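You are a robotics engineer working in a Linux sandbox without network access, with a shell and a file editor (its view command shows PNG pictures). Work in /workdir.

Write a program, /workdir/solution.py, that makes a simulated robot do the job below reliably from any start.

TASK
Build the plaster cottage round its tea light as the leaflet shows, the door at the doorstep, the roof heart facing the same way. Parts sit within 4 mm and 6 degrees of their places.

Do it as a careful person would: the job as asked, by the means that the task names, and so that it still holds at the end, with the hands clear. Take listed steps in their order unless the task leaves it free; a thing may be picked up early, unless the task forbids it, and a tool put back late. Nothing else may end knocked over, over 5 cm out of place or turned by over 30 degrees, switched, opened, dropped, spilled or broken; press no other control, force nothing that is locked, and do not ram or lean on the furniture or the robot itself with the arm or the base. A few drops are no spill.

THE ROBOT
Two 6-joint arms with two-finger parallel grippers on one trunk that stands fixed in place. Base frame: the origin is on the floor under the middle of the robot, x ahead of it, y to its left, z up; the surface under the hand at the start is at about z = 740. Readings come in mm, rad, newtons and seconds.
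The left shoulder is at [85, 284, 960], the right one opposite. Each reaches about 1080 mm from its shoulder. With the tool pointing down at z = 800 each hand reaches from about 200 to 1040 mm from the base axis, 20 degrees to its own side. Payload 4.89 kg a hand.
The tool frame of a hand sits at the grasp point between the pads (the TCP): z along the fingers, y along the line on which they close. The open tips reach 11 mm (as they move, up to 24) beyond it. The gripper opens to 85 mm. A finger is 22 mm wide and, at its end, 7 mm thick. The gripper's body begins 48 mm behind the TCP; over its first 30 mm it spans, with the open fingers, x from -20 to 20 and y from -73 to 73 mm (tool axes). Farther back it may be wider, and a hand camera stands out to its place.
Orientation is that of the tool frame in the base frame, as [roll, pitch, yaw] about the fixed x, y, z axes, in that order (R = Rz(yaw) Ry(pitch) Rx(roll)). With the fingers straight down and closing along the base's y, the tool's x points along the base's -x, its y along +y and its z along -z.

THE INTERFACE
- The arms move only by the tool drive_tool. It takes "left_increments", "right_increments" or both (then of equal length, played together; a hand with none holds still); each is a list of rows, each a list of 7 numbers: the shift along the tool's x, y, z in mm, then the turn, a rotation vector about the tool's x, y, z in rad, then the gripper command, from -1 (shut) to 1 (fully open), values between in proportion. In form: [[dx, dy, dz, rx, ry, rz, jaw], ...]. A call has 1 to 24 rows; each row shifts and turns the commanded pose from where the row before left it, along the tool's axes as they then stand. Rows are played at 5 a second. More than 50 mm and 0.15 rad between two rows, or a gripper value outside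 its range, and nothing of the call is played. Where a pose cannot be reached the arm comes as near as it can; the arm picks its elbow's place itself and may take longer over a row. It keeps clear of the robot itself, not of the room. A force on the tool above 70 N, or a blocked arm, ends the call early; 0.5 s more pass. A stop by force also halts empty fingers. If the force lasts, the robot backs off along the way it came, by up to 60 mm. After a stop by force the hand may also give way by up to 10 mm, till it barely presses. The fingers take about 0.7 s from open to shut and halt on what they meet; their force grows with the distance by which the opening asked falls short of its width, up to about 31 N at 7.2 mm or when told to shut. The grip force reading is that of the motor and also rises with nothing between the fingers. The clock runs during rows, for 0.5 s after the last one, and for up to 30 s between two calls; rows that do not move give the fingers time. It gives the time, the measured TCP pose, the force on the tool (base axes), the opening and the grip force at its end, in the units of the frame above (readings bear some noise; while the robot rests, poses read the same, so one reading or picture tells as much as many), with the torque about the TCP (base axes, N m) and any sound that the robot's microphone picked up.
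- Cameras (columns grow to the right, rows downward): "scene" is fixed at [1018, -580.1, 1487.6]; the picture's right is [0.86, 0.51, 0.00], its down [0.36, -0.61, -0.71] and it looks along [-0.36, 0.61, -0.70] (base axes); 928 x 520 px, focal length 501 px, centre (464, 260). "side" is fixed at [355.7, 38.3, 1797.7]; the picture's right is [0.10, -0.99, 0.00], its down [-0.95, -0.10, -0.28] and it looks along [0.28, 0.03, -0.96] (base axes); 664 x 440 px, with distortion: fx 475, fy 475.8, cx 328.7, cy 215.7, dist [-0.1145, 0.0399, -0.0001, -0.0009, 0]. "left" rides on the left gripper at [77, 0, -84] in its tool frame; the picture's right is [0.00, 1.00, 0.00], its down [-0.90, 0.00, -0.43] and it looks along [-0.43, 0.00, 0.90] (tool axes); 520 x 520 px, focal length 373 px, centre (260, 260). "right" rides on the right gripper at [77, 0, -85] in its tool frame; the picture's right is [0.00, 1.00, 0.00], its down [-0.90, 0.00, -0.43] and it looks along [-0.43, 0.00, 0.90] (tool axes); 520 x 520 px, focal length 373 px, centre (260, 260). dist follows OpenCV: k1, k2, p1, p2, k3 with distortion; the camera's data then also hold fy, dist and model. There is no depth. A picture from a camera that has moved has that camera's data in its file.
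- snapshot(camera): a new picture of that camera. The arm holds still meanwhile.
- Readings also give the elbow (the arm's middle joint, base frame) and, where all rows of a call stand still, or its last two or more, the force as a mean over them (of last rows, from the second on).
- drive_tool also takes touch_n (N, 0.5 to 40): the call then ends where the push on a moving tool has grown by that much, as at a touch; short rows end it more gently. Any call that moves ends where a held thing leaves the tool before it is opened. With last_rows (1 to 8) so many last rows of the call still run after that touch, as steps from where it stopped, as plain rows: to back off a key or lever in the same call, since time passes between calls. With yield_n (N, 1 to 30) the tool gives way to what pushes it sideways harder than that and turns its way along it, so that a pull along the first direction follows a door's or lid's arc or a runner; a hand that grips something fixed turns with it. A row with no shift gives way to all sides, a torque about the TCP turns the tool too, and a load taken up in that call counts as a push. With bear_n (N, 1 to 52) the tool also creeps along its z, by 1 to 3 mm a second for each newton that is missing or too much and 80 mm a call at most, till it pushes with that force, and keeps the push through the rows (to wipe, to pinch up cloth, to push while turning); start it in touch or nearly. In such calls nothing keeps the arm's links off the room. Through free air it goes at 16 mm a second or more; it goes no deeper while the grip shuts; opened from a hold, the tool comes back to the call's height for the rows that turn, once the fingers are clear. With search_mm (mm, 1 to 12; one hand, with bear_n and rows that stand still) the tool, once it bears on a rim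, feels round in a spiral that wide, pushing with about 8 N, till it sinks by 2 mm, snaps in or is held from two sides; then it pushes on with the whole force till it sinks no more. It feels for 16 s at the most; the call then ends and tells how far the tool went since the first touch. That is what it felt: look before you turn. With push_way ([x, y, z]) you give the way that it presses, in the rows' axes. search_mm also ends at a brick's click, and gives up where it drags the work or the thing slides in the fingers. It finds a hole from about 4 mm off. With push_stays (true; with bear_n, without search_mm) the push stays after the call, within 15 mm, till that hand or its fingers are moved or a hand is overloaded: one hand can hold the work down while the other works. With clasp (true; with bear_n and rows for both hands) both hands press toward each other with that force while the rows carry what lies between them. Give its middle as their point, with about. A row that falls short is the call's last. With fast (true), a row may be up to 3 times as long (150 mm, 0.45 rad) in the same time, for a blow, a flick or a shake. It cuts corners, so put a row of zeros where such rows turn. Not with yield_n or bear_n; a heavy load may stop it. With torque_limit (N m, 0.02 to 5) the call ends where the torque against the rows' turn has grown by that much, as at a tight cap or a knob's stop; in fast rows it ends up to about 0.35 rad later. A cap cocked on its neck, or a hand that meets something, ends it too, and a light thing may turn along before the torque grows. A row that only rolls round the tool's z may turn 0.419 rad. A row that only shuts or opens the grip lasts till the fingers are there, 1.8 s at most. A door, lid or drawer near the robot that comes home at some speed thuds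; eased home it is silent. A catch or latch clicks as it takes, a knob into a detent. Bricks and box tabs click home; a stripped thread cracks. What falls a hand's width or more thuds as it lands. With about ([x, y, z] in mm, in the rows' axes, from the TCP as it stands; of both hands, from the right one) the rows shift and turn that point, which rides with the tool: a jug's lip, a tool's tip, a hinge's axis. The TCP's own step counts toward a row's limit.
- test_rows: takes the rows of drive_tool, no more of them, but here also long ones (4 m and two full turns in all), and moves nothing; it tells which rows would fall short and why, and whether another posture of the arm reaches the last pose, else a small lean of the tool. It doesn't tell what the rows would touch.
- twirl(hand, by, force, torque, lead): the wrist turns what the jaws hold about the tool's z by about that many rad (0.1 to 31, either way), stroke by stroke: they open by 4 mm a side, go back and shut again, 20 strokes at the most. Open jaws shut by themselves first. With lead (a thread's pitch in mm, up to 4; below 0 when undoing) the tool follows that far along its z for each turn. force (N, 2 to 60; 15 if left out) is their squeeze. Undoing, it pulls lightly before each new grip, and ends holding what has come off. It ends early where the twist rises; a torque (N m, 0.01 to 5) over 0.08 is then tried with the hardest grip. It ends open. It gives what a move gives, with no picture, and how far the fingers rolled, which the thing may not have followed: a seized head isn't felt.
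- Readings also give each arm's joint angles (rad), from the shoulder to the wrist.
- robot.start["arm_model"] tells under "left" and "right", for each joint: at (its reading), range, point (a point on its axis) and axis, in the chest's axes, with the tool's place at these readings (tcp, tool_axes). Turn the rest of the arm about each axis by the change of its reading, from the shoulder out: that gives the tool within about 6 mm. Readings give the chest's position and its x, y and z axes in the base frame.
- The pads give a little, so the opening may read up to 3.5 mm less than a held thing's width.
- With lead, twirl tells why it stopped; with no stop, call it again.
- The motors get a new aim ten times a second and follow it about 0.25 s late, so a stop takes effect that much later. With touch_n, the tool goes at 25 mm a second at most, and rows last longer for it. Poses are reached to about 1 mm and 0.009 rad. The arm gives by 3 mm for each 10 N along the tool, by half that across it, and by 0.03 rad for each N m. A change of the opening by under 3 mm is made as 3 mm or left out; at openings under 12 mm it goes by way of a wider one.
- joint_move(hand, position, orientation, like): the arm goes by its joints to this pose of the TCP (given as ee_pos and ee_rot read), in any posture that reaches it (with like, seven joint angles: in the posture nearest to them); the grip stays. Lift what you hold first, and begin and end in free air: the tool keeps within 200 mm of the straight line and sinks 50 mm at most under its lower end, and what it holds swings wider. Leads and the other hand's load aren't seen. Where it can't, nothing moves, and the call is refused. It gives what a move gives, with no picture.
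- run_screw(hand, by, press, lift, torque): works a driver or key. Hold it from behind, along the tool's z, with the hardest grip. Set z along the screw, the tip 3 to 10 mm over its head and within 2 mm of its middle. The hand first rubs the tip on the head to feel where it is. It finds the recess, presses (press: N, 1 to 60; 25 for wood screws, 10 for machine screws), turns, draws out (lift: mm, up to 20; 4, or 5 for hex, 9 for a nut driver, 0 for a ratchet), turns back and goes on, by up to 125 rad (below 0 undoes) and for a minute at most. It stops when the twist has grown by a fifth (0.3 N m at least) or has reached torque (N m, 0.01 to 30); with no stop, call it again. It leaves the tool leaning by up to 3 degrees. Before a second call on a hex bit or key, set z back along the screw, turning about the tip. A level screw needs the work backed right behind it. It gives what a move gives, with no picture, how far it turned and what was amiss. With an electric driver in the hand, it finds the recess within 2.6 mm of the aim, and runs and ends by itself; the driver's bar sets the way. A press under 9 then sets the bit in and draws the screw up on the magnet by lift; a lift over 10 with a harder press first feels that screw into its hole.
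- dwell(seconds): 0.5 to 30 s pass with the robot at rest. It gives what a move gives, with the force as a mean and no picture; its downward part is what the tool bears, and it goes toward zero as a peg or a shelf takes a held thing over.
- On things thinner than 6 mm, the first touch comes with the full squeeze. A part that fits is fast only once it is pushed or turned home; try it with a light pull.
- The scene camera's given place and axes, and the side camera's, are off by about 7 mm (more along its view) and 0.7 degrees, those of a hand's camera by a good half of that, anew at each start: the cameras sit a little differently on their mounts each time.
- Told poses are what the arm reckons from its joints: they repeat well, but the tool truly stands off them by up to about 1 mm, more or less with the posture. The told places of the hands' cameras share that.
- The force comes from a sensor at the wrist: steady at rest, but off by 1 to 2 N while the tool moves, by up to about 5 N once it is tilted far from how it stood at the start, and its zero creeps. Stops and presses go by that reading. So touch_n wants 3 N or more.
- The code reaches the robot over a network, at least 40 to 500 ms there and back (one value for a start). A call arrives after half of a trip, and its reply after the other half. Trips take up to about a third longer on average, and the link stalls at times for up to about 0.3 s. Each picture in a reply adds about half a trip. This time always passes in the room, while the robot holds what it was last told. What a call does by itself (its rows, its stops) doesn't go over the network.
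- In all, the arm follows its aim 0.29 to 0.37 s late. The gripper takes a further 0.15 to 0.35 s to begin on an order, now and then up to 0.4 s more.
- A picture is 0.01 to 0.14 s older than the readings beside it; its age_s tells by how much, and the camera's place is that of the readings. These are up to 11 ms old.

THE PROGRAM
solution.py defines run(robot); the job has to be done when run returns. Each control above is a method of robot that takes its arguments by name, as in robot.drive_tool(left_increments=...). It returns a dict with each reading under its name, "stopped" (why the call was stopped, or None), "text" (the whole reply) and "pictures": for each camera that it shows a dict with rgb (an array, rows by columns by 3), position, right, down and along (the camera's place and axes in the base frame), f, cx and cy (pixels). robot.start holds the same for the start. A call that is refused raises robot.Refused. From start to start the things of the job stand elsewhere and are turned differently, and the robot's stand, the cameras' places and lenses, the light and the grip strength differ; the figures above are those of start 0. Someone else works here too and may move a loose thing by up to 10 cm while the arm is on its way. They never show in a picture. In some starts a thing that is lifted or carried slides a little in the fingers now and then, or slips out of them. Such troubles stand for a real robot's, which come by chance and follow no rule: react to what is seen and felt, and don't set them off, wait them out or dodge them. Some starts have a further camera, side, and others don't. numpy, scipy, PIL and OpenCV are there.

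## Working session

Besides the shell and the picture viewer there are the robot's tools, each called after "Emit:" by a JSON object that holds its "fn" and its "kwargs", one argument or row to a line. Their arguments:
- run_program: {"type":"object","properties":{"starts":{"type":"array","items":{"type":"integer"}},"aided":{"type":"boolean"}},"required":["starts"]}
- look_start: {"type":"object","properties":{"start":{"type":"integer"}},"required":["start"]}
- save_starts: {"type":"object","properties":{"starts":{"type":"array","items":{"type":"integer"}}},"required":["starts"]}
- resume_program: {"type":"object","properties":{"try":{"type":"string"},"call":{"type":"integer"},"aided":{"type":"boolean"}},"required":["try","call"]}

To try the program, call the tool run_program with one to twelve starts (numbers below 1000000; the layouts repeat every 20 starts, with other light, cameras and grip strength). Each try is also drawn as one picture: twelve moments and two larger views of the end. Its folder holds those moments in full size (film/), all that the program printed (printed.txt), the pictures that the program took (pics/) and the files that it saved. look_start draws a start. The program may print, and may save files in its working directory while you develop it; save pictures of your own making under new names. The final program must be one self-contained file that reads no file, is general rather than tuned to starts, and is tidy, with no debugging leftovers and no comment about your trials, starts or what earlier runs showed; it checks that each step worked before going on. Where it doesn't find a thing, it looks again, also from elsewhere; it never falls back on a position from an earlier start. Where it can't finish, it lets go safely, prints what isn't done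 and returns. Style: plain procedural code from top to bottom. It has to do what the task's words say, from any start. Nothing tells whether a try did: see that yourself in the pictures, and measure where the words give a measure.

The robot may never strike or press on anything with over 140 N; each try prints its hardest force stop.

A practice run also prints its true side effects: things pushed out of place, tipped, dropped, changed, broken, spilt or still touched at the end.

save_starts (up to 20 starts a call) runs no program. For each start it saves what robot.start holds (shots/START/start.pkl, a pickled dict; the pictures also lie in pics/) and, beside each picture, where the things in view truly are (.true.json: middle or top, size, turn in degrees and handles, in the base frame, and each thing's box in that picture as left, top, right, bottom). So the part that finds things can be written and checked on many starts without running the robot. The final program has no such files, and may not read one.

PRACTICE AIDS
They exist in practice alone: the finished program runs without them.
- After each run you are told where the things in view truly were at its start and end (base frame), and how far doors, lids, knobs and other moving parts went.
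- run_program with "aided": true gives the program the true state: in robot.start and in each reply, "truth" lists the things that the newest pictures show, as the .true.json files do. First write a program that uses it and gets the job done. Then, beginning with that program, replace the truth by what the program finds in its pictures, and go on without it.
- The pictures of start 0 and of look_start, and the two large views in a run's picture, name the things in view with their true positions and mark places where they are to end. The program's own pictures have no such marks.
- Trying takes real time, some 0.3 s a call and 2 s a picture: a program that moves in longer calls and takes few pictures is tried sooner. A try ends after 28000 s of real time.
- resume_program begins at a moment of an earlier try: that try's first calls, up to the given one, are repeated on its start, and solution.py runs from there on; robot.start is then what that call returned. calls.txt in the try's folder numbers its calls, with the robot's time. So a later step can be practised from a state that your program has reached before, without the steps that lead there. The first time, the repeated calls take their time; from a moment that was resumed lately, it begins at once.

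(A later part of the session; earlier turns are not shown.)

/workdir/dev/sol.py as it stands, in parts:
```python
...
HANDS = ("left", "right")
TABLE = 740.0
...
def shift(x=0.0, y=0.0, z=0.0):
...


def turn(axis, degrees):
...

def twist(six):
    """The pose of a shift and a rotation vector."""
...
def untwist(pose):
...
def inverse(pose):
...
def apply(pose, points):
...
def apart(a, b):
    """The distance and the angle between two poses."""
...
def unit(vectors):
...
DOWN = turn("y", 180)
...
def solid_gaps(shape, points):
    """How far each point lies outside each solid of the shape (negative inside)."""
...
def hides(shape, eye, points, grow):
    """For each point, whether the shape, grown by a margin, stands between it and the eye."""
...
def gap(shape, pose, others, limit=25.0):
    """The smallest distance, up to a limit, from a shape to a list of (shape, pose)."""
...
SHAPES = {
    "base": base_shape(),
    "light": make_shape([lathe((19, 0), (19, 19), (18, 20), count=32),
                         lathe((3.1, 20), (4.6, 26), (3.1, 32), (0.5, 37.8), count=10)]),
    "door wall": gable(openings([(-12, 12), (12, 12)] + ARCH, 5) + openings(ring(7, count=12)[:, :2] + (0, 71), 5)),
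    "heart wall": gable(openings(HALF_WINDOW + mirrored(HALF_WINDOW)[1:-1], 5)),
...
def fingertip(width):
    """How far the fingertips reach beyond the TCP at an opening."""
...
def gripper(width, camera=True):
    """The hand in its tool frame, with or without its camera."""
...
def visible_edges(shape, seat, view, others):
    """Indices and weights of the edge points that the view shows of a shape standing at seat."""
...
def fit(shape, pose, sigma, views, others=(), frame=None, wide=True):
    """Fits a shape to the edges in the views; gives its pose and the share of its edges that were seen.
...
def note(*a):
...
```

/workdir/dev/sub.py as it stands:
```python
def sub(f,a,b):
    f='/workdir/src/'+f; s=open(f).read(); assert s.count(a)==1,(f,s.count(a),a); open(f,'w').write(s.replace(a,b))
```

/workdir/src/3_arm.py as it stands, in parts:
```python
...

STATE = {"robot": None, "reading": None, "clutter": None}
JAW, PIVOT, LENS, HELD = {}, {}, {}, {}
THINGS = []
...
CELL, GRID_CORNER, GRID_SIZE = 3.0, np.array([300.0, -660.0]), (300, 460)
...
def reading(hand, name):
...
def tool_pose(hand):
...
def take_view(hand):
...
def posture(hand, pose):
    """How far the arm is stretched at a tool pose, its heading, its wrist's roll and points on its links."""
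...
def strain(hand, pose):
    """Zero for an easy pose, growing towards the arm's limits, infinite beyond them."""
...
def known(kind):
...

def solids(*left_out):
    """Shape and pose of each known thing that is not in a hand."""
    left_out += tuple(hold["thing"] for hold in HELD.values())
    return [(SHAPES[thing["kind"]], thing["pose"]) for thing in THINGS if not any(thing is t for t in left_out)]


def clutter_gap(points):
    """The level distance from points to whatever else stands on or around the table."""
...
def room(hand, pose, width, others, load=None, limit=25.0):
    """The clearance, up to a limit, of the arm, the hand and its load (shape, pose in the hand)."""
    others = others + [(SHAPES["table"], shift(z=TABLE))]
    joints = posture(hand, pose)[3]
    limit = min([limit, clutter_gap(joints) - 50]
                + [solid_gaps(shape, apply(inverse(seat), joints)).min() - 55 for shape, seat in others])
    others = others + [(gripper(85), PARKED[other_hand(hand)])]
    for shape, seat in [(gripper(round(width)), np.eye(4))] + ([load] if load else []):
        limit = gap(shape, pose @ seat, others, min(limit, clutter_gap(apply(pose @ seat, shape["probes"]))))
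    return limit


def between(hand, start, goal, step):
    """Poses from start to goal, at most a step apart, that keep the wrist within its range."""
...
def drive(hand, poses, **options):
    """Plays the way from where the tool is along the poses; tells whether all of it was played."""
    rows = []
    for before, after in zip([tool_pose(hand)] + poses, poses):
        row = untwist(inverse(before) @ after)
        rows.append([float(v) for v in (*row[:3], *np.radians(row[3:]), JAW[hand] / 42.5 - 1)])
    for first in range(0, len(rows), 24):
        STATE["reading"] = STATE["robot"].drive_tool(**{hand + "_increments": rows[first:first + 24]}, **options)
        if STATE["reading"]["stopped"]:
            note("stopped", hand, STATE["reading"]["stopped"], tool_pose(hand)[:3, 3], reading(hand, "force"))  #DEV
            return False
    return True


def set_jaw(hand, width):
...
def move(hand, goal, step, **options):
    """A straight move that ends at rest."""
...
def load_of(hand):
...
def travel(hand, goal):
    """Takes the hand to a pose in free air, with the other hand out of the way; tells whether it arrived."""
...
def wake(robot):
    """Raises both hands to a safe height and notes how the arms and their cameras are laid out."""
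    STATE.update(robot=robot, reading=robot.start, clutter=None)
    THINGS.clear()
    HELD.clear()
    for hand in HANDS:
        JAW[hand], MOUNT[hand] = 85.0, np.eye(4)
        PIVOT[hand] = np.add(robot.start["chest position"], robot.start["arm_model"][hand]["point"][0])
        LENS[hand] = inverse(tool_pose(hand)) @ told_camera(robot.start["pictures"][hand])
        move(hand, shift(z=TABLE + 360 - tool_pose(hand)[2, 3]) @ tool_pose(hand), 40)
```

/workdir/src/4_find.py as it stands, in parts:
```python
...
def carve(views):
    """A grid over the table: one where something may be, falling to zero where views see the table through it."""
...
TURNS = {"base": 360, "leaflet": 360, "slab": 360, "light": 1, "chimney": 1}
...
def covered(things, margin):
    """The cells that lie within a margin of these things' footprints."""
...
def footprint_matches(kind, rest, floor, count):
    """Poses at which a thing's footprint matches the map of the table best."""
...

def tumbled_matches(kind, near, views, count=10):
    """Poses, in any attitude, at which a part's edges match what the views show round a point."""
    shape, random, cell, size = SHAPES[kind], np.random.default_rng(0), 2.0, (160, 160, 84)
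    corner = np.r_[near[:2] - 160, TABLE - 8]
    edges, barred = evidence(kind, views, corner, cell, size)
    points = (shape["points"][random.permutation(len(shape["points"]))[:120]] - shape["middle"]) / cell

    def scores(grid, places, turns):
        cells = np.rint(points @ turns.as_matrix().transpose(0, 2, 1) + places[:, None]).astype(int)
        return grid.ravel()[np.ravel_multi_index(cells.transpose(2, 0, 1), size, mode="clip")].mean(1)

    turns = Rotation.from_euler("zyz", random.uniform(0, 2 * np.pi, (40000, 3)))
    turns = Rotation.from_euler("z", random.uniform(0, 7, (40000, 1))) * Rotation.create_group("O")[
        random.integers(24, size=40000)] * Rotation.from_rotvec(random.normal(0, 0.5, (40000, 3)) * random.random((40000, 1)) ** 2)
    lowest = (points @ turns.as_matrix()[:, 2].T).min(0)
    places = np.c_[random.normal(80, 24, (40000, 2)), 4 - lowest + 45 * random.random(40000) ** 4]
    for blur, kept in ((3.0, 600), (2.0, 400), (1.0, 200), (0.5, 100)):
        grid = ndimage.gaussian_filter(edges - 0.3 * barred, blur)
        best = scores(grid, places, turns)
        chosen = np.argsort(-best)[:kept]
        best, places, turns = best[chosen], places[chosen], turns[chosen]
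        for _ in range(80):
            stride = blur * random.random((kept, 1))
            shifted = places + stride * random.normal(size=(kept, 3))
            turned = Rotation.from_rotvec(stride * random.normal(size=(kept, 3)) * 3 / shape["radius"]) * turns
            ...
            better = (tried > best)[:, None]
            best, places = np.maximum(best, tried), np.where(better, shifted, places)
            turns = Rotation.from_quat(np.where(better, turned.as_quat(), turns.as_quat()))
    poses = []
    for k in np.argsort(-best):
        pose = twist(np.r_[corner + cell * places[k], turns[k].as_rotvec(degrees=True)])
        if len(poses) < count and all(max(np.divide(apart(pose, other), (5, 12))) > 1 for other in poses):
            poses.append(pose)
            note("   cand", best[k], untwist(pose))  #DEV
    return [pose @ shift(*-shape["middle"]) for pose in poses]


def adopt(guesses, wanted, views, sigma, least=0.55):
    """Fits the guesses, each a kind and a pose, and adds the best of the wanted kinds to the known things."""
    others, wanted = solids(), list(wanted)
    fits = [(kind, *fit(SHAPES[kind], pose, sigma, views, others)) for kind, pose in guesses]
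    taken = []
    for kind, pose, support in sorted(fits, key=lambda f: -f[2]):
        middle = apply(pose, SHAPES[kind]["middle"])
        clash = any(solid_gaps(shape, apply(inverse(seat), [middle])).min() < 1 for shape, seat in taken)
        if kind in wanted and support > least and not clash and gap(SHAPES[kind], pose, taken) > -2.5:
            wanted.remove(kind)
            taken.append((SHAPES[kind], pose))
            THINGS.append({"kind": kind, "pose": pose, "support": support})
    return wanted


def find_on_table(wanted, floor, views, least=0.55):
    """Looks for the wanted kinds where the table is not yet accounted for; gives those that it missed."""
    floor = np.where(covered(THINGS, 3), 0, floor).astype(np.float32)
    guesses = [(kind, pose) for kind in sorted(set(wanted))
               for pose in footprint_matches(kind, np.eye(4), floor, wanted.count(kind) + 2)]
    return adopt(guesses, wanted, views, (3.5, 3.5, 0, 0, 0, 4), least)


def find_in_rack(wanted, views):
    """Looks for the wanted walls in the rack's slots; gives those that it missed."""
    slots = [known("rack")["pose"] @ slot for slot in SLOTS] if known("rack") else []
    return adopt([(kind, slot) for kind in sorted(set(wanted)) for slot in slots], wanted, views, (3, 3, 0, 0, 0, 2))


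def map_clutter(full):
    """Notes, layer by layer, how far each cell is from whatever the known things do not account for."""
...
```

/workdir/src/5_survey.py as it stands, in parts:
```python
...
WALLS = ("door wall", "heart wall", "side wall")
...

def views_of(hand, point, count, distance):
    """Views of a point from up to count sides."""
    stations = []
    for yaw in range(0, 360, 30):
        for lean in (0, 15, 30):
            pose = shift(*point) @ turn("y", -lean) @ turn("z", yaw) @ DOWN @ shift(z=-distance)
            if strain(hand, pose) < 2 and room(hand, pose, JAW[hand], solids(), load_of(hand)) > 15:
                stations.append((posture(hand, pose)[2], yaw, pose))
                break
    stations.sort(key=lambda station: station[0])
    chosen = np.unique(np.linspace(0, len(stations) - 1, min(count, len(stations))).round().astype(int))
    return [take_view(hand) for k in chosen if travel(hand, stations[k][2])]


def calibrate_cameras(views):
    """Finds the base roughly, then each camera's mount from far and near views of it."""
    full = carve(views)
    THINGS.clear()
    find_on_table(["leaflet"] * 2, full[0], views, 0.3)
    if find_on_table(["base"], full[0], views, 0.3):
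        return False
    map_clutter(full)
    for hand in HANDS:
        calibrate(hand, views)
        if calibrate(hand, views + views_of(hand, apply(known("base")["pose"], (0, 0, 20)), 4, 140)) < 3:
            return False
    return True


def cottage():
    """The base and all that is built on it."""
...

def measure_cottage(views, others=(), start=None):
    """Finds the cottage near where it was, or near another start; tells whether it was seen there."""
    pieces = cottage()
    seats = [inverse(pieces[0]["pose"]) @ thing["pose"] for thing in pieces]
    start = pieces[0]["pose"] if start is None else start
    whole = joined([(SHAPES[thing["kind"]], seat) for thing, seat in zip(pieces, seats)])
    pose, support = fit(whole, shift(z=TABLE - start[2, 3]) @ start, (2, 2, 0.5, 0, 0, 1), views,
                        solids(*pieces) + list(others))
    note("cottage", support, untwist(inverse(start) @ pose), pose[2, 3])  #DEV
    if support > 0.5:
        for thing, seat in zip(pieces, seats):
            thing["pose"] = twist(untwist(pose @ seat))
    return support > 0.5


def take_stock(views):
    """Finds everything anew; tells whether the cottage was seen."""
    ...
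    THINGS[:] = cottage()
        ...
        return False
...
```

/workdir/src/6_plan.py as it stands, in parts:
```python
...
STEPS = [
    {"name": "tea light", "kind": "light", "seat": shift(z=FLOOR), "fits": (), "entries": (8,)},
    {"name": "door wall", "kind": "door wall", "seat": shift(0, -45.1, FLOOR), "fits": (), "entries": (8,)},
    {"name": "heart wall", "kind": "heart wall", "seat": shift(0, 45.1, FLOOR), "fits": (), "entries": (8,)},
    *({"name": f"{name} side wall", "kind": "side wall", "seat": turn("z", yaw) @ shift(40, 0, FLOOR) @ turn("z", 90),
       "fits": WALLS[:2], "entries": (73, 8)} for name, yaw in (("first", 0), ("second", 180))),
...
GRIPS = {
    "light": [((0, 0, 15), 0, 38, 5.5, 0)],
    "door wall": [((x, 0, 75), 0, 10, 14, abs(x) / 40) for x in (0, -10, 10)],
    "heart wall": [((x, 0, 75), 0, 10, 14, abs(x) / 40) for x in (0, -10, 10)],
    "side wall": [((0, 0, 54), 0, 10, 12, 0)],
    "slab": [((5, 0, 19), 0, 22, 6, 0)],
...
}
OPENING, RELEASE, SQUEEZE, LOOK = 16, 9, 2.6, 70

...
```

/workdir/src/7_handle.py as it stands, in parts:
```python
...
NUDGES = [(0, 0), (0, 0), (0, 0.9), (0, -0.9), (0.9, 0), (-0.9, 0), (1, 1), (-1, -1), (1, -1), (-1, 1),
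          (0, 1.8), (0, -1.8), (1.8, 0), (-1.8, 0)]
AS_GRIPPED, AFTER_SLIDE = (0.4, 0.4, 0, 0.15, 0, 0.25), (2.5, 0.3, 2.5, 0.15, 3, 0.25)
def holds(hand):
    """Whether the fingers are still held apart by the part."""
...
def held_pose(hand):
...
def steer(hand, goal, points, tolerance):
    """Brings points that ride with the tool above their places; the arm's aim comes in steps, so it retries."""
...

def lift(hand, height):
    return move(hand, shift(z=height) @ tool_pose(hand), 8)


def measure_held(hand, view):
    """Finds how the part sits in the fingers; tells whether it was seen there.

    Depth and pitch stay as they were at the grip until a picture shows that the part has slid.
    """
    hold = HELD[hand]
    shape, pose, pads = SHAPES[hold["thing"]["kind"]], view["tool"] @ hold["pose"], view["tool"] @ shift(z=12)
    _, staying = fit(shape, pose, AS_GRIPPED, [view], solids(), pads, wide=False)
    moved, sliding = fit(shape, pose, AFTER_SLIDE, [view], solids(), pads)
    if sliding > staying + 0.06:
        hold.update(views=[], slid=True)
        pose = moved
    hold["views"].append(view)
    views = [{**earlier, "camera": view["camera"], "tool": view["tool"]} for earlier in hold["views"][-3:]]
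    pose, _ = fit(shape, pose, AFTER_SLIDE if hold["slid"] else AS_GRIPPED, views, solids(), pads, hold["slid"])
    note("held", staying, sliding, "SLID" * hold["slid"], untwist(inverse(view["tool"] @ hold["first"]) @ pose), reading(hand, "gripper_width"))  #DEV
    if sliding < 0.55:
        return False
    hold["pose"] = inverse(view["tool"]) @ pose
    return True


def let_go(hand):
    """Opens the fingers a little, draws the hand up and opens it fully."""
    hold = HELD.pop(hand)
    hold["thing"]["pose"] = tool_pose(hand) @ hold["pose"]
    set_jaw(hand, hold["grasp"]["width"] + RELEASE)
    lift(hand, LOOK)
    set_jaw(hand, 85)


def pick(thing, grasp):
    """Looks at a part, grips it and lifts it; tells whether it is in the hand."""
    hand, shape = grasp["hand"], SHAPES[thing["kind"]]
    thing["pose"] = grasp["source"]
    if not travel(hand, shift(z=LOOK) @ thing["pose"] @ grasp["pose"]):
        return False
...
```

```bash
cd /workdir/dev; cp -r ../src src_021; python3 - <<'EOF'
from sub import sub
# ---- arm
sub('3_arm.py','''        STATE["reading"] = STATE["robot"].drive_tool(**{hand + "_increments": rows[first:first + 24]}, **options)
''','''        try:
            STATE["reading"] = STATE["robot"].drive_tool(**{hand + "_increments": rows[first:first + 24]}, **options)
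        except STATE["robot"].Refused as refusal:
            print("A move was refused:", refusal)
            return False
''')
sub('3_arm.py','[(gripper(round(width)), np.eye(4))]','[(gripper(round(min(width, 85))), np.eye(4))]')
# ---- find
sub('4_find.py','''    turns = Rotation.from_euler("zyz", random.uniform(0, 2 * np.pi, (40000, 3)))
    turns = Rotation.from_euler("z", random.uniform(0, 7, (40000, 1))) * Rotation.create_group("O")[
        random.integers(24, size=40000)] * Rotation.from_rotvec(random.normal(0, 0.5, (40000, 3)) * random.random((40000, 1)) ** 2)
    lowest = (points @ turns.as_matrix()[:, 2].T).min(0)
    places = np.c_[random.normal(80, 24, (40000, 2)), 4 - lowest + 45 * random.random(40000) ** 4]
''','''    seeds = 50000
    turns = (Rotation.from_rotvec(random.normal(0, 0.5, (seeds, 3)) * random.random((seeds, 1)) ** 2)
             * Rotation.from_rotvec(random.uniform(0, 2 * np.pi, (seeds, 1)) * (0, 0, 1))
             * Rotation.create_group("O")[random.integers(24, size=seeds)])
    lowest = (points @ turns.as_matrix()[:, 2].T).min(0)
    places = np.c_[random.normal(80, 24, (seeds, 2)), 4 - lowest + 55 * random.random(seeds) ** 4]
''')
sub('4_find.py','''            note("   cand", best[k], untwist(pose))  #DEV
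    return [pose @ shift(*-shape["middle"]) for pose in poses]
''','''    flips = [np.eye(4)] + [turn(axis, 180) for axis in "xy"]
    return [pose @ flip @ shift(*-shape["middle"]) for pose in poses for flip in flips]
''')
sub('4_find.py','count=10):','count=8):')
sub('4_find.py','''def adopt(guesses, wanted, views, sigma, least=0.55):''','''def adopt(guesses, wanted, views, sigma, least):''')
sub('4_find.py','def find_on_table(wanted, floor, views, least=0.55):','def find_on_table(wanted, floor, views, least):')
sub('4_find.py','''    return adopt([(kind, slot) for kind in sorted(set(wanted)) for slot in slots], wanted, views, (3, 3, 0, 0, 0, 2))
''','''    guesses = [(kind, slot) for kind in sorted(set(wanted)) for slot in slots]
    return adopt(guesses, wanted, views, (3, 3, 0, 0, 0, 2), 0.75)
''')
sub('3_arm.py','''def solids(*left_out):''','''def middle_of(thing):
    return apply(thing["pose"], SHAPES[thing["kind"]]["middle"])


def forget(thing):
    THINGS[:] = [other for other in THINGS if other is not thing]


def solids(*left_out):''')
# ---- survey
s=open('../src/5_survey.py').read()
a=s.index('def views_of'); b=s.index('def calibrate_cameras')
s=s[:a]+'''def views_of(hand, point, count, distance, slant=0):
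    """Views of a point from up to count sides; a slant makes them more oblique."""
    stations = []
    for yaw in range(0, 360, 30):
        for lean in (0, 15, 30):
            pose = shift(*point) @ turn("y", -lean) @ turn("z", yaw) @ DOWN @ turn("y", -slant) @ shift(z=-distance)
            if strain(hand, pose) < 2 and room(hand, pose, JAW[hand], solids(), load_of(hand)) > 15:
                stations.append((posture(hand, pose)[2], yaw, pose))
                break
    stations.sort(key=lambda station: station[0])
    chosen = np.unique(np.linspace(0, len(stations) - 1, min(count, len(stations))).round().astype(int))
    return [take_view(hand) for k in chosen if travel(hand, stations[k][2])]


def close_views(point):
    """Oblique views of a point from all round, by the nearer hand."""
    return views_of("left" if point[1] > 0 else "right", point, 5, 160, 15)


'''+s[b:]
a=s.index('def take_stock')
s=s[:a]+'''def in_place(thing, step):
    """Whether a part sits in a step's seat."""
    middle = shift(*SHAPES[thing["kind"]]["middle"])
    distance, angle = min((apart(seat_of(step) @ middle, thing["pose"] @ same @ middle)
                           for same in likenesses(thing["kind"])), key=lambda offset: offset[1])
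    return distance < 2.5 and angle < 4


def built_support(thing, views):
    """The share of a built-in part's edges that the views show; one if it is out of their sight."""
    shape, others = SHAPES[thing["kind"]], solids(thing)
    if sum(visible_edges(shape, thing["pose"], view, others)[1].sum() for view in views) < 30:
        return 1.0
    return fit(shape, thing["pose"], (0.7, 0.7, 0.3, 0.7, 0.7, 0.7), views, others, wide=False)[1]


def doubtful(views):
    """The built-in parts that the views do not show where they were put."""
    note("built", [round(float(built_support(thing, views)), 2) for thing in cottage()[1:]])  #DEV
    return [thing for thing in cottage()[1:] if built_support(thing, views) < 0.5]


def find_astray(kind, near, views, least):
    """Looks for a part in any attitude round a point, in the views and then from close by; gives it, or None."""
    shape, sigma = SHAPES[kind], (2, 2, 2, 3, 3, 3)
    fits = [fit(shape, pose, sigma, views, solids()) for pose in tumbled_matches(kind, near, views)]
    pose, support = max(fits, key=lambda f: f[1])
    note("astray", kind, near, support, apply(pose, shape["middle"]), pose[:3, 2])  #DEV
    near = apply(pose, shape["middle"]) if support > 0.6 else np.r_[near[:2], TABLE + 30]
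    views = views + close_views(near)
    fits += [fit(shape, pose, sigma, views, solids()) for pose in tumbled_matches(kind, near, views)]
    if adopt([(kind, pose) for pose, support in fits if support > 0.45], [kind], views, sigma, least):
        note("!! not found", kind, max(f[1] for f in fits))  #DEV
        return None
    THINGS[-1]["tumbled"] = True
    note("found", kind, THINGS[-1]["support"], middle_of(THINGS[-1]), THINGS[-1]["pose"][:3, 2])  #DEV
    return THINGS[-1]


def review_cottage(views):
    """Takes back the steps whose parts have left their seats, and counts in parts that lie in a seat."""
    if doubtful(views):
        views = views + close_views(middle_of(known("base")) + (0, 0, 50))
    for thing in doubtful(views):
        support = built_support(thing, views)
        forget(thing)
        if not find_astray(thing["kind"], middle_of(thing), views, max(0.6, support + 0.1)) and support > 0.3:
            THINGS.append(thing)
    for step, thing in itertools.product(STEPS, THINGS):
        if not done(step) and "step" not in thing and thing["kind"] == step["kind"] and in_place(thing, step):
            thing.update(step=step, pose=seat_of(step))


def take_stock(views):
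    """Finds everything anew; tells whether the cottage was seen."""
    full, wanted = carve(views), [step["kind"] for step in STEPS if not done(step)]
    elsewhere = footprint_matches("base", np.eye(4), full[0], 3)
    if not any(measure_cottage(views, start=start) for start in [None] + elsewhere):
        return False
    STATE["last seen"] += [(thing["kind"], middle_of(thing)) for thing in THINGS if "step" not in thing]
    THINGS[:] = cottage()
    find_on_table(["leaflet"] * 2, full[0], views, 0.4)
    find_on_table(["rack"], full[0], views, 0.35)
    missing = find_in_rack([kind for kind in wanted if kind in WALLS], views)
    missing = find_on_table(missing + [kind for kind in wanted if kind not in WALLS], full[0], views, 0.75)
    find_on_table(["mould"] * 2, full[0], views, 0.55)
    map_clutter(full)
    note("stock", [(t["kind"], *np.round(t["pose"][:2, 3]).tolist(), round(float(t["support"]), 2)) for t in THINGS if not t.get("step")]); note("missing", missing)  #DEV
    for kind in missing:
        for near in likely_places(kind, full[0]):
            if find_astray(kind, near, views, 0.62):
                break
    review_cottage(views)
    map_clutter(full)
    return True


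def likely_places(kind, floor):
    """Where to look for a missing part: where it was last seen, and where the table is not accounted for."""
    places = [place for seen, place in STATE["last seen"][::-1] if seen == kind
              and all(np.linalg.norm(middle_of(thing) - place) > 15 for thing in THINGS if thing["kind"] == kind)]
    floor = np.where(covered(THINGS, 3), 0, floor).astype(np.float32)
    return places[:1] + [pose[:3, 3] for pose in footprint_matches("light", np.eye(4), floor, 2)]
'''
open('../src/5_survey.py','w').write(s)
sub('5_survey.py','''def measure_cottage(''','''def done(step):
    return any(thing.get("step") is step for thing in THINGS)


def measure_cottage(''')
sub('3_arm.py','''STATE = {"robot": None, "reading": None, "clutter": None}''','''STATE = {}''')
sub('3_arm.py','''    STATE.update(robot=robot, reading=robot.start, clutter=None)''','''    STATE.update({"robot": robot, "reading": robot.start, "clutter": None, "last seen": []})''')

# ---- plan
s=open('../src/6_plan.py').read()
a=s.index('OPENING, RELEASE')
s=s[:a]+'''# Further grips that only serve to stand a fallen part up, and the turn that lays each part on its side.
FACE_GRIPS = [((x, 0, z), 0, 10, 8, 3) for x in (-28, 28) for z in (11, 50)]
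DOWEL_GRIPS = [((0, 0, z), yaw, 6, 2, abs(yaw - 90) / 45) for z in (102, 112) for yaw in (0, 45, 90, 135)]
RESCUE_GRIPS = {"door wall": DOWEL_GRIPS + FACE_GRIPS, "heart wall": DOWEL_GRIPS + FACE_GRIPS,
                "side wall": [((0, 0, z), 90, 78, 2, abs(z - 32) / 10) for z in (32, 16, 48)] + FACE_GRIPS,
                "slab": [((0, 0, 2.5), 0, 77, 2, 2), ((0, 0, 8), 90, 47.7, 4, 2)],
                "light": [((0, 0, 10), 0, 38, 5, 0)], "chimney": [((0, 0, 22), 0, 23, 5, 0)]}
SIDEWAYS = {"slab": ("y", 70), "light": ("y", 90), "chimney": ("y", 90)}
OPENING, RELEASE, SQUEEZE, LOOK = 16, 9, 2.6, 70


def seat_of(step):
    """Where a step's part belongs, given how the walls that it has to fit have come to stand."""
    base = known("base")["pose"]
    offsets = [(inverse(base) @ thing["pose"] - thing["step"]["seat"])[:2, 3]
               for thing in THINGS if "step" in thing and thing["kind"] in step["fits"]]
    x, y = np.mean(offsets, axis=0) if offsets else (0, 0)
    return base @ shift(0 if step["kind"] == "side wall" else x, y) @ step["seat"]


def likenesses(kind):
    """The turns that leave a part looking the same."""
    turns = [turn("z", yaw) for yaw in range(0, 360, max(15, TURNS.get(kind, 180)))]
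    return turns + [same @ shift(z=13) @ DOWN for same in turns if kind == "beam"]


def attitudes(kind):
    """The ways to leave a part on the table, the best first: upright, then on either side."""
    axis, angle = SIDEWAYS.get(kind, ("x", 90))
    return [[np.eye(4)], [turn(axis, angle), turn(axis, -angle)]]


def resting_places(thing, turns):
    """Poses, in these attitudes and all headings, on the freest spots in the middle of the table."""
    others, shape = [other for other in THINGS if other is not thing], SHAPES[thing["kind"]]
    free = cv2.distanceTransform(np.uint8(~covered(others, 0)), cv2.DIST_L2, 5) * CELL
    cells = GRID_CORNER + CELL * np.indices(GRID_SIZE).transpose(1, 2, 0)
    merit = (np.minimum(np.minimum(free, STATE["clutter"][0]), 85)
             - np.linalg.norm((cells - (600, 0)) * (0.2, 0.1), axis=2) - 100 * (cells[..., 0] < 450))
    poses = []
    for _ in range(3):
        spot = cells[np.unravel_index(merit.argmax(), GRID_SIZE)]
        merit[np.linalg.norm(cells - spot, axis=2) < 90] = -np.inf
        for attitude, yaw in itertools.product(turns, range(0, 360, 30)):
            pose = turn("z", yaw) @ attitude @ shift(*-shape["middle"])
            pose = shift(*spot, TABLE - apply(pose, shape["corners"])[:, 2].min()) @ pose
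            if gap(shape, pose, solids(thing)) > 18 and clutter_gap(apply(pose, shape["corners"])) > 12:
                poses.append(pose)
    return poses


def raised(tool, height):
    """A tool pose drawn back, as steeply as the fingers' planes allow."""
    return shift(*height * unit((0, 0, 1) - tool[2, 1] * tool[:3, 1])) @ tool


def effort(hand, pose):
    """How awkward a tool pose is for an arm; infinite where it cannot work at and above it."""
    lean = np.degrees(np.arccos(np.clip(-pose[2, 2], -1, 1)))
    if lean > 58:
        return np.inf
    across = max(0, -pose[1, 3] if hand == "left" else pose[1, 3])
    return (max(strain(hand, pose), strain(hand, raised(pose, LOOK))) + (lean / 25) ** 2 + across / 200
            + abs(posture(hand, pose)[2]) / 300)


def ranked(hand, poses, grasp):
    """The poses of a part at which a hand can work with this grip, with their efforts, the easiest first."""
    choices = [(effort(hand, pose @ grasp), pose) for pose in poses]
    return sorted((choice for choice in choices if choice[0] < np.inf), key=lambda choice: choice[0])


def best_end(hand, choices, grasp, width, spread, thing):
    """The cost and the part's pose of the easiest of the choices at which the fingers have room to spread."""
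    best, others = (np.inf, None), solids(thing)
    for cost, pose in choices:
        if cost >= best[0]:
            break
        tool, itself = pose @ grasp, [(SHAPES[thing["kind"]], pose)]
        if room(hand, tool, width, others, limit=2) > 1.1 < room(hand, tool, width + spread, others + itself, limit=2):
            space = min(room(hand, raised(tool, 9), width + spread, others, limit=8),
                        room(hand, raised(tool, 30), width + spread, others + itself, limit=2) + 6.5,
                        room(hand, raised(tool, LOOK), 85, others, limit=12) - 4)
            if space > 0 and cost + (8 - space) / 2 < best[0]:
                best = (cost + (8 - space) / 2, pose)
    return best


def weakness(kind, grasp, width):
    """A cost for small contact with the pads, and for hiding the part from the hand's camera."""
    shape = SHAPES[kind]
    pad = np.array([(x, width / 2 - 1.6, fingertip(width) - z) for x in range(-10, 11) for z in np.arange(0.5, 30)])
    area = min(np.sum(solid_gaps(shape, apply(grasp, pad * (1, side, 1))).min(1) < 0) for side in (-1, 1))
    hidden = apply(inverse(grasp), shape["middle"])[0] < -25 or kind in WALLS[:2] and hides(
        shape, apply(grasp, (70, 0, -84)), np.array([(-45.2, 0, 15), (45.2, 0, 15)]), 0).all()
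    return 60 / area + 5 * hidden if area > 12 else np.inf


def plan_grip(thing, goals, grips):
    """The easiest hand and grip to take a part to one of the goals, or None."""
    kind, options, best = thing["kind"], [], {"cost": np.inf}
    sources = [thing["pose"] @ same for same in likenesses(kind)]
    for hand, grip, lean, flip in itertools.product(HANDS, grips, range(-180, 180, 9), (0, 180)):
        middle, yaw, width, depth, dislike = grip
        grasp = (shift(*middle) @ turn("z", yaw) @ turn("y", lean) @ DOWN @ turn("z", flip)
                 @ shift(z=depth - fingertip(width)))
        starts = ranked(hand, sources, grasp)
        ends = starts and ranked(hand, goals, grasp)
        if ends:
            options.append((dislike + starts[0][0] + ends[0][0], dislike, hand, grasp, width, starts, ends))
    for least, dislike, hand, deepest, width, starts, ends in sorted(options, key=lambda option: option[0]):
        for back in (0, 1.5, 3, 4.5, 6.5, 8.5):
            grasp = deepest @ shift(z=-back)
            drawback = back / 4 + weakness(kind, grasp, width) if least < best["cost"] else np.inf
            if least + drawback >= best["cost"]:
                break
            taking, source = best_end(hand, starts[:4], grasp, width, OPENING, thing)
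            if taking < np.inf:
                leaving, target = best_end(hand, ends[:8], grasp, width, RELEASE, thing)
                if dislike + drawback + taking + leaving < best["cost"]:
                    best = {"cost": dislike + drawback + taking + leaving, "thing": thing, "hand": hand,
                            "pose": grasp, "width": width, "source": source, "target": target}
    return best if best["cost"] < np.inf else None


def plan_placing(step, things):
    """The easiest grip that takes one of these parts, if it stands fairly upright, to a step's seat; or None."""
    goals = [seat_of(step) @ same for same in likenesses(step["kind"])]
    plans = [plan_grip(thing, goals, GRIPS[step["kind"]]) for thing in things
             if any((thing["pose"] @ same)[2, 2] > 0.8 for same in likenesses(step["kind"]))]
    return min(filter(None, plans), key=lambda plan: plan["cost"], default=None)


def plan_rescue(thing):
    """A grip that takes a part to a free spot and leaves it upright or at least on its side; or None."""
    grips = GRIPS[thing["kind"]] + RESCUE_GRIPS.get(thing["kind"], [])
    plans = (plan_grip(thing, resting_places(thing, turns), grips) for turns in attitudes(thing["kind"]))
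    return next(filter(None, plans), None)
'''
open('../src/6_plan.py','w').write(s)

# ---- handle
s=open('../src/7_handle.py').read()
a=s.index('def lift(')
s=s[:a]+'''def lift(hand, height):
    return move(hand, raised(tool_pose(hand), height), 8)


def lift_clear(hand):
    """Lifts the held part till it is clear of what stood round it."""
    def clear(height):
        return room(hand, raised(tool_pose(hand), height), JAW[hand], solids(), load_of(hand)) > 9

    return lift(hand, next(filter(clear, range(35, 130, 10)), 130))


def measure_held(hand, view):
    """Finds how the part sits in the fingers; tells whether it was seen there.

    Depth and pitch stay as they were at the grip until a picture shows that the part has slid.
    """
    hold, others = HELD[hand], solids()
    shape, pose, pads = SHAPES[hold["thing"]["kind"]], view["tool"] @ hold["pose"], view["tool"] @ shift(z=15)
    _, staying = fit(shape, pose, AS_GRIPPED, [view], others, pads, wide=False)
    moved, sliding = fit(shape, pose, AFTER_SLIDE, [view], others, pads)
    if sliding < 0.85:
        for drop, pitch in itertools.product((0, 6, 12), (0, -7, 7, -15, 15, -25, 25, -36, 36)):
            start = pads @ turn("y", pitch) @ inverse(pads) @ raised(pads, -drop) @ inverse(pads) @ pose
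            other, support = fit(shape, start, AFTER_SLIDE, [view], others, pads)
            if support > sliding + 0.04:
                moved, sliding = other, support
    if sliding > staying + 0.06:
        hold.update(views=[], slid=True)
        pose = moved
    hold["views"].append(view)
    views = [{**earlier, "camera": view["camera"], "tool": view["tool"]} for earlier in hold["views"][-3:]]
    pose, _ = fit(shape, pose, AFTER_SLIDE if hold["slid"] else AS_GRIPPED, views, others, pads, hold["slid"])
    note("held", staying, sliding, "SLID" * hold["slid"], untwist(inverse(view["tool"] @ hold["first"]) @ pose), reading(hand, "gripper_width"))  #DEV
    if sliding < 0.65:
        return False
    hold["pose"] = inverse(view["tool"]) @ pose
    return True


def let_go(hand):
    """Opens the fingers a little, draws the hand up and opens it fully."""
    hold = HELD.pop(hand)
    hold["thing"]["pose"] = tool_pose(hand) @ hold["pose"]
    set_jaw(hand, hold["grasp"]["width"] + RELEASE)
    lift(hand, LOOK)
    set_jaw(hand, 85)


def pick(grasp):
    """Looks at a part, grips it and lifts it; tells whether it is in the hand."""
    hand, thing = grasp["hand"], grasp["thing"]
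    thing["pose"] = grasp["source"]
    if not travel(hand, raised(thing["pose"] @ grasp["pose"], LOOK)):
        return False
    pose, support = fit(SHAPES[thing["kind"]], thing["pose"], (3, 3, 0, 0, 0, 3), [take_view(hand)], solids(thing))
    note("pick", thing["kind"], hand, support, untwist(inverse(thing["pose"]) @ pose), grasp["cost"])  #DEV
    if support < 0.6:
        return False
    thing["pose"], goal = pose, pose @ grasp["pose"]
    JAW[hand] = min(grasp["width"] + OPENING, 85)
    drive(hand, between(hand, tool_pose(hand), raised(goal, LOOK - 10), 12) + [raised(goal, LOOK - 10)] * 3)
    if not steer(hand, goal, [(0, 0, 15)], 0.6):
        lift(hand, LOOK)
        set_jaw(hand, 85)
        return False
    set_jaw(hand, grasp["width"] - SQUEEZE)
    centred = twist(untwist(inverse(tool_pose(hand)) @ goal) * (1, 0, 1, 0, 1, 0)) @ inverse(grasp["pose"])
    HELD[hand] = {"thing": thing, "grasp": grasp, "pose": centred, "views": [], "slid": thing.pop("tumbled", False)}
    HELD[hand]["first"] = centred  #DEV
    note("gripped", reading(hand, "gripper_width"), reading(hand, "finger_force"), reading(hand, "force"), untwist(grasp["pose"] @ DOWN))  #DEV
    if not (holds(hand) and measure_held(hand, take_view(hand)) and lift_clear(hand)):
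        let_go(hand)
        return False
    return True


def lower(hand, bottom, entry):
    """Lowers the held part, slowly where it enters, till it meets something; gives its height over the bottom."""
    def height():
        return held_pose(hand)[2, 3] - bottom

    def descend(level, step, touch):
        return move(hand, shift(z=level - height()) @ tool_pose(hand), step, touch_n=touch)

    if descend(entry - 3.5, 0.7, 4):
        descend(-4, 1.5, 4)
    if 2 < height() < entry - 3:
        descend(-4, 1, 7)
    return height()


def insert(hand, step):
    """Brings the held part over its seat and eases it home; tells whether it got there."""
    hold, shape = HELD[hand], SHAPES[step["kind"]]
    foot, tolerance = shape["corners"][shape["corners"][:, 2] < 1], 0.3 if step["kind"] in WALLS else 0.45
    likeness = inverse(seat_of(step)) @ hold["grasp"]["target"]

    def tool_at(height, nudge=(0, 0)):
        return shift(z=height) @ seat_of(step) @ shift(*nudge) @ likeness @ inverse(hold["pose"])

    def all_is_well(part_in_sight):
        view = take_view(hand)
        return (holds(hand) and (not part_in_sight or measure_held(hand, view))
                and measure_cottage([view], [(shape, held_pose(hand))])
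                and strain(hand, tool_at(0)) < np.inf and room(hand, tool_at(0), hold["grasp"]["width"], solids()) > -0.5)

    top = step["entries"][0]
    if not (travel(hand, tool_at(top + 22)) and all_is_well(True)):
        return False
    for entry in step["entries"]:
        for nudge in NUDGES:
            move(hand, tool_at(entry + 3.5, nudge), 3, touch_n=5)
            if not all_is_well(entry == top):
                return False
            steer(hand, tool_at(entry + 3, nudge), apply(hold["pose"], foot), tolerance)
            depth = 0 if entry == step["entries"][-1] else entry - 8
            height = lower(hand, seat_of(step)[2, 3] + depth, entry - depth)
            note("lowered", nudge, height, reading(hand, "force"), reading(hand, "torque"), untwist(inverse(seat_of(step) @ likeness) @ held_pose(hand)))  #DEV
            if not holds(hand):
                return False
            if height < (3.5 if hold["slid"] and step["kind"] != "slab" else 2.4):
                break
            move(hand, shift(z=entry - depth + 4 - height) @ tool_pose(hand), 8)
        else:
            return False
    return True


def set_down(hand):
    """Leaves the held part on a free spot, upright if the hand can; tells whether it was put down under control."""
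    hold, controlled = HELD[hand], False
    thing = hold["thing"]
    for turns in attitudes(thing["kind"]) + [[twist(untwist(held_pose(hand)) * (0, 0, 0, 1, 1, 1))]]:
        if not holds(hand):
            break
        grasp = inverse(hold["pose"])
        choices = ranked(hand, resting_places(thing, turns), grasp)
        _, spot = best_end(hand, choices, raised(grasp, 0), hold["grasp"]["width"], 0, thing, 2)
    return controlled
'''
open('../src/7_handle.py','w').write(s)
EOF
```

```text
(no output)
```

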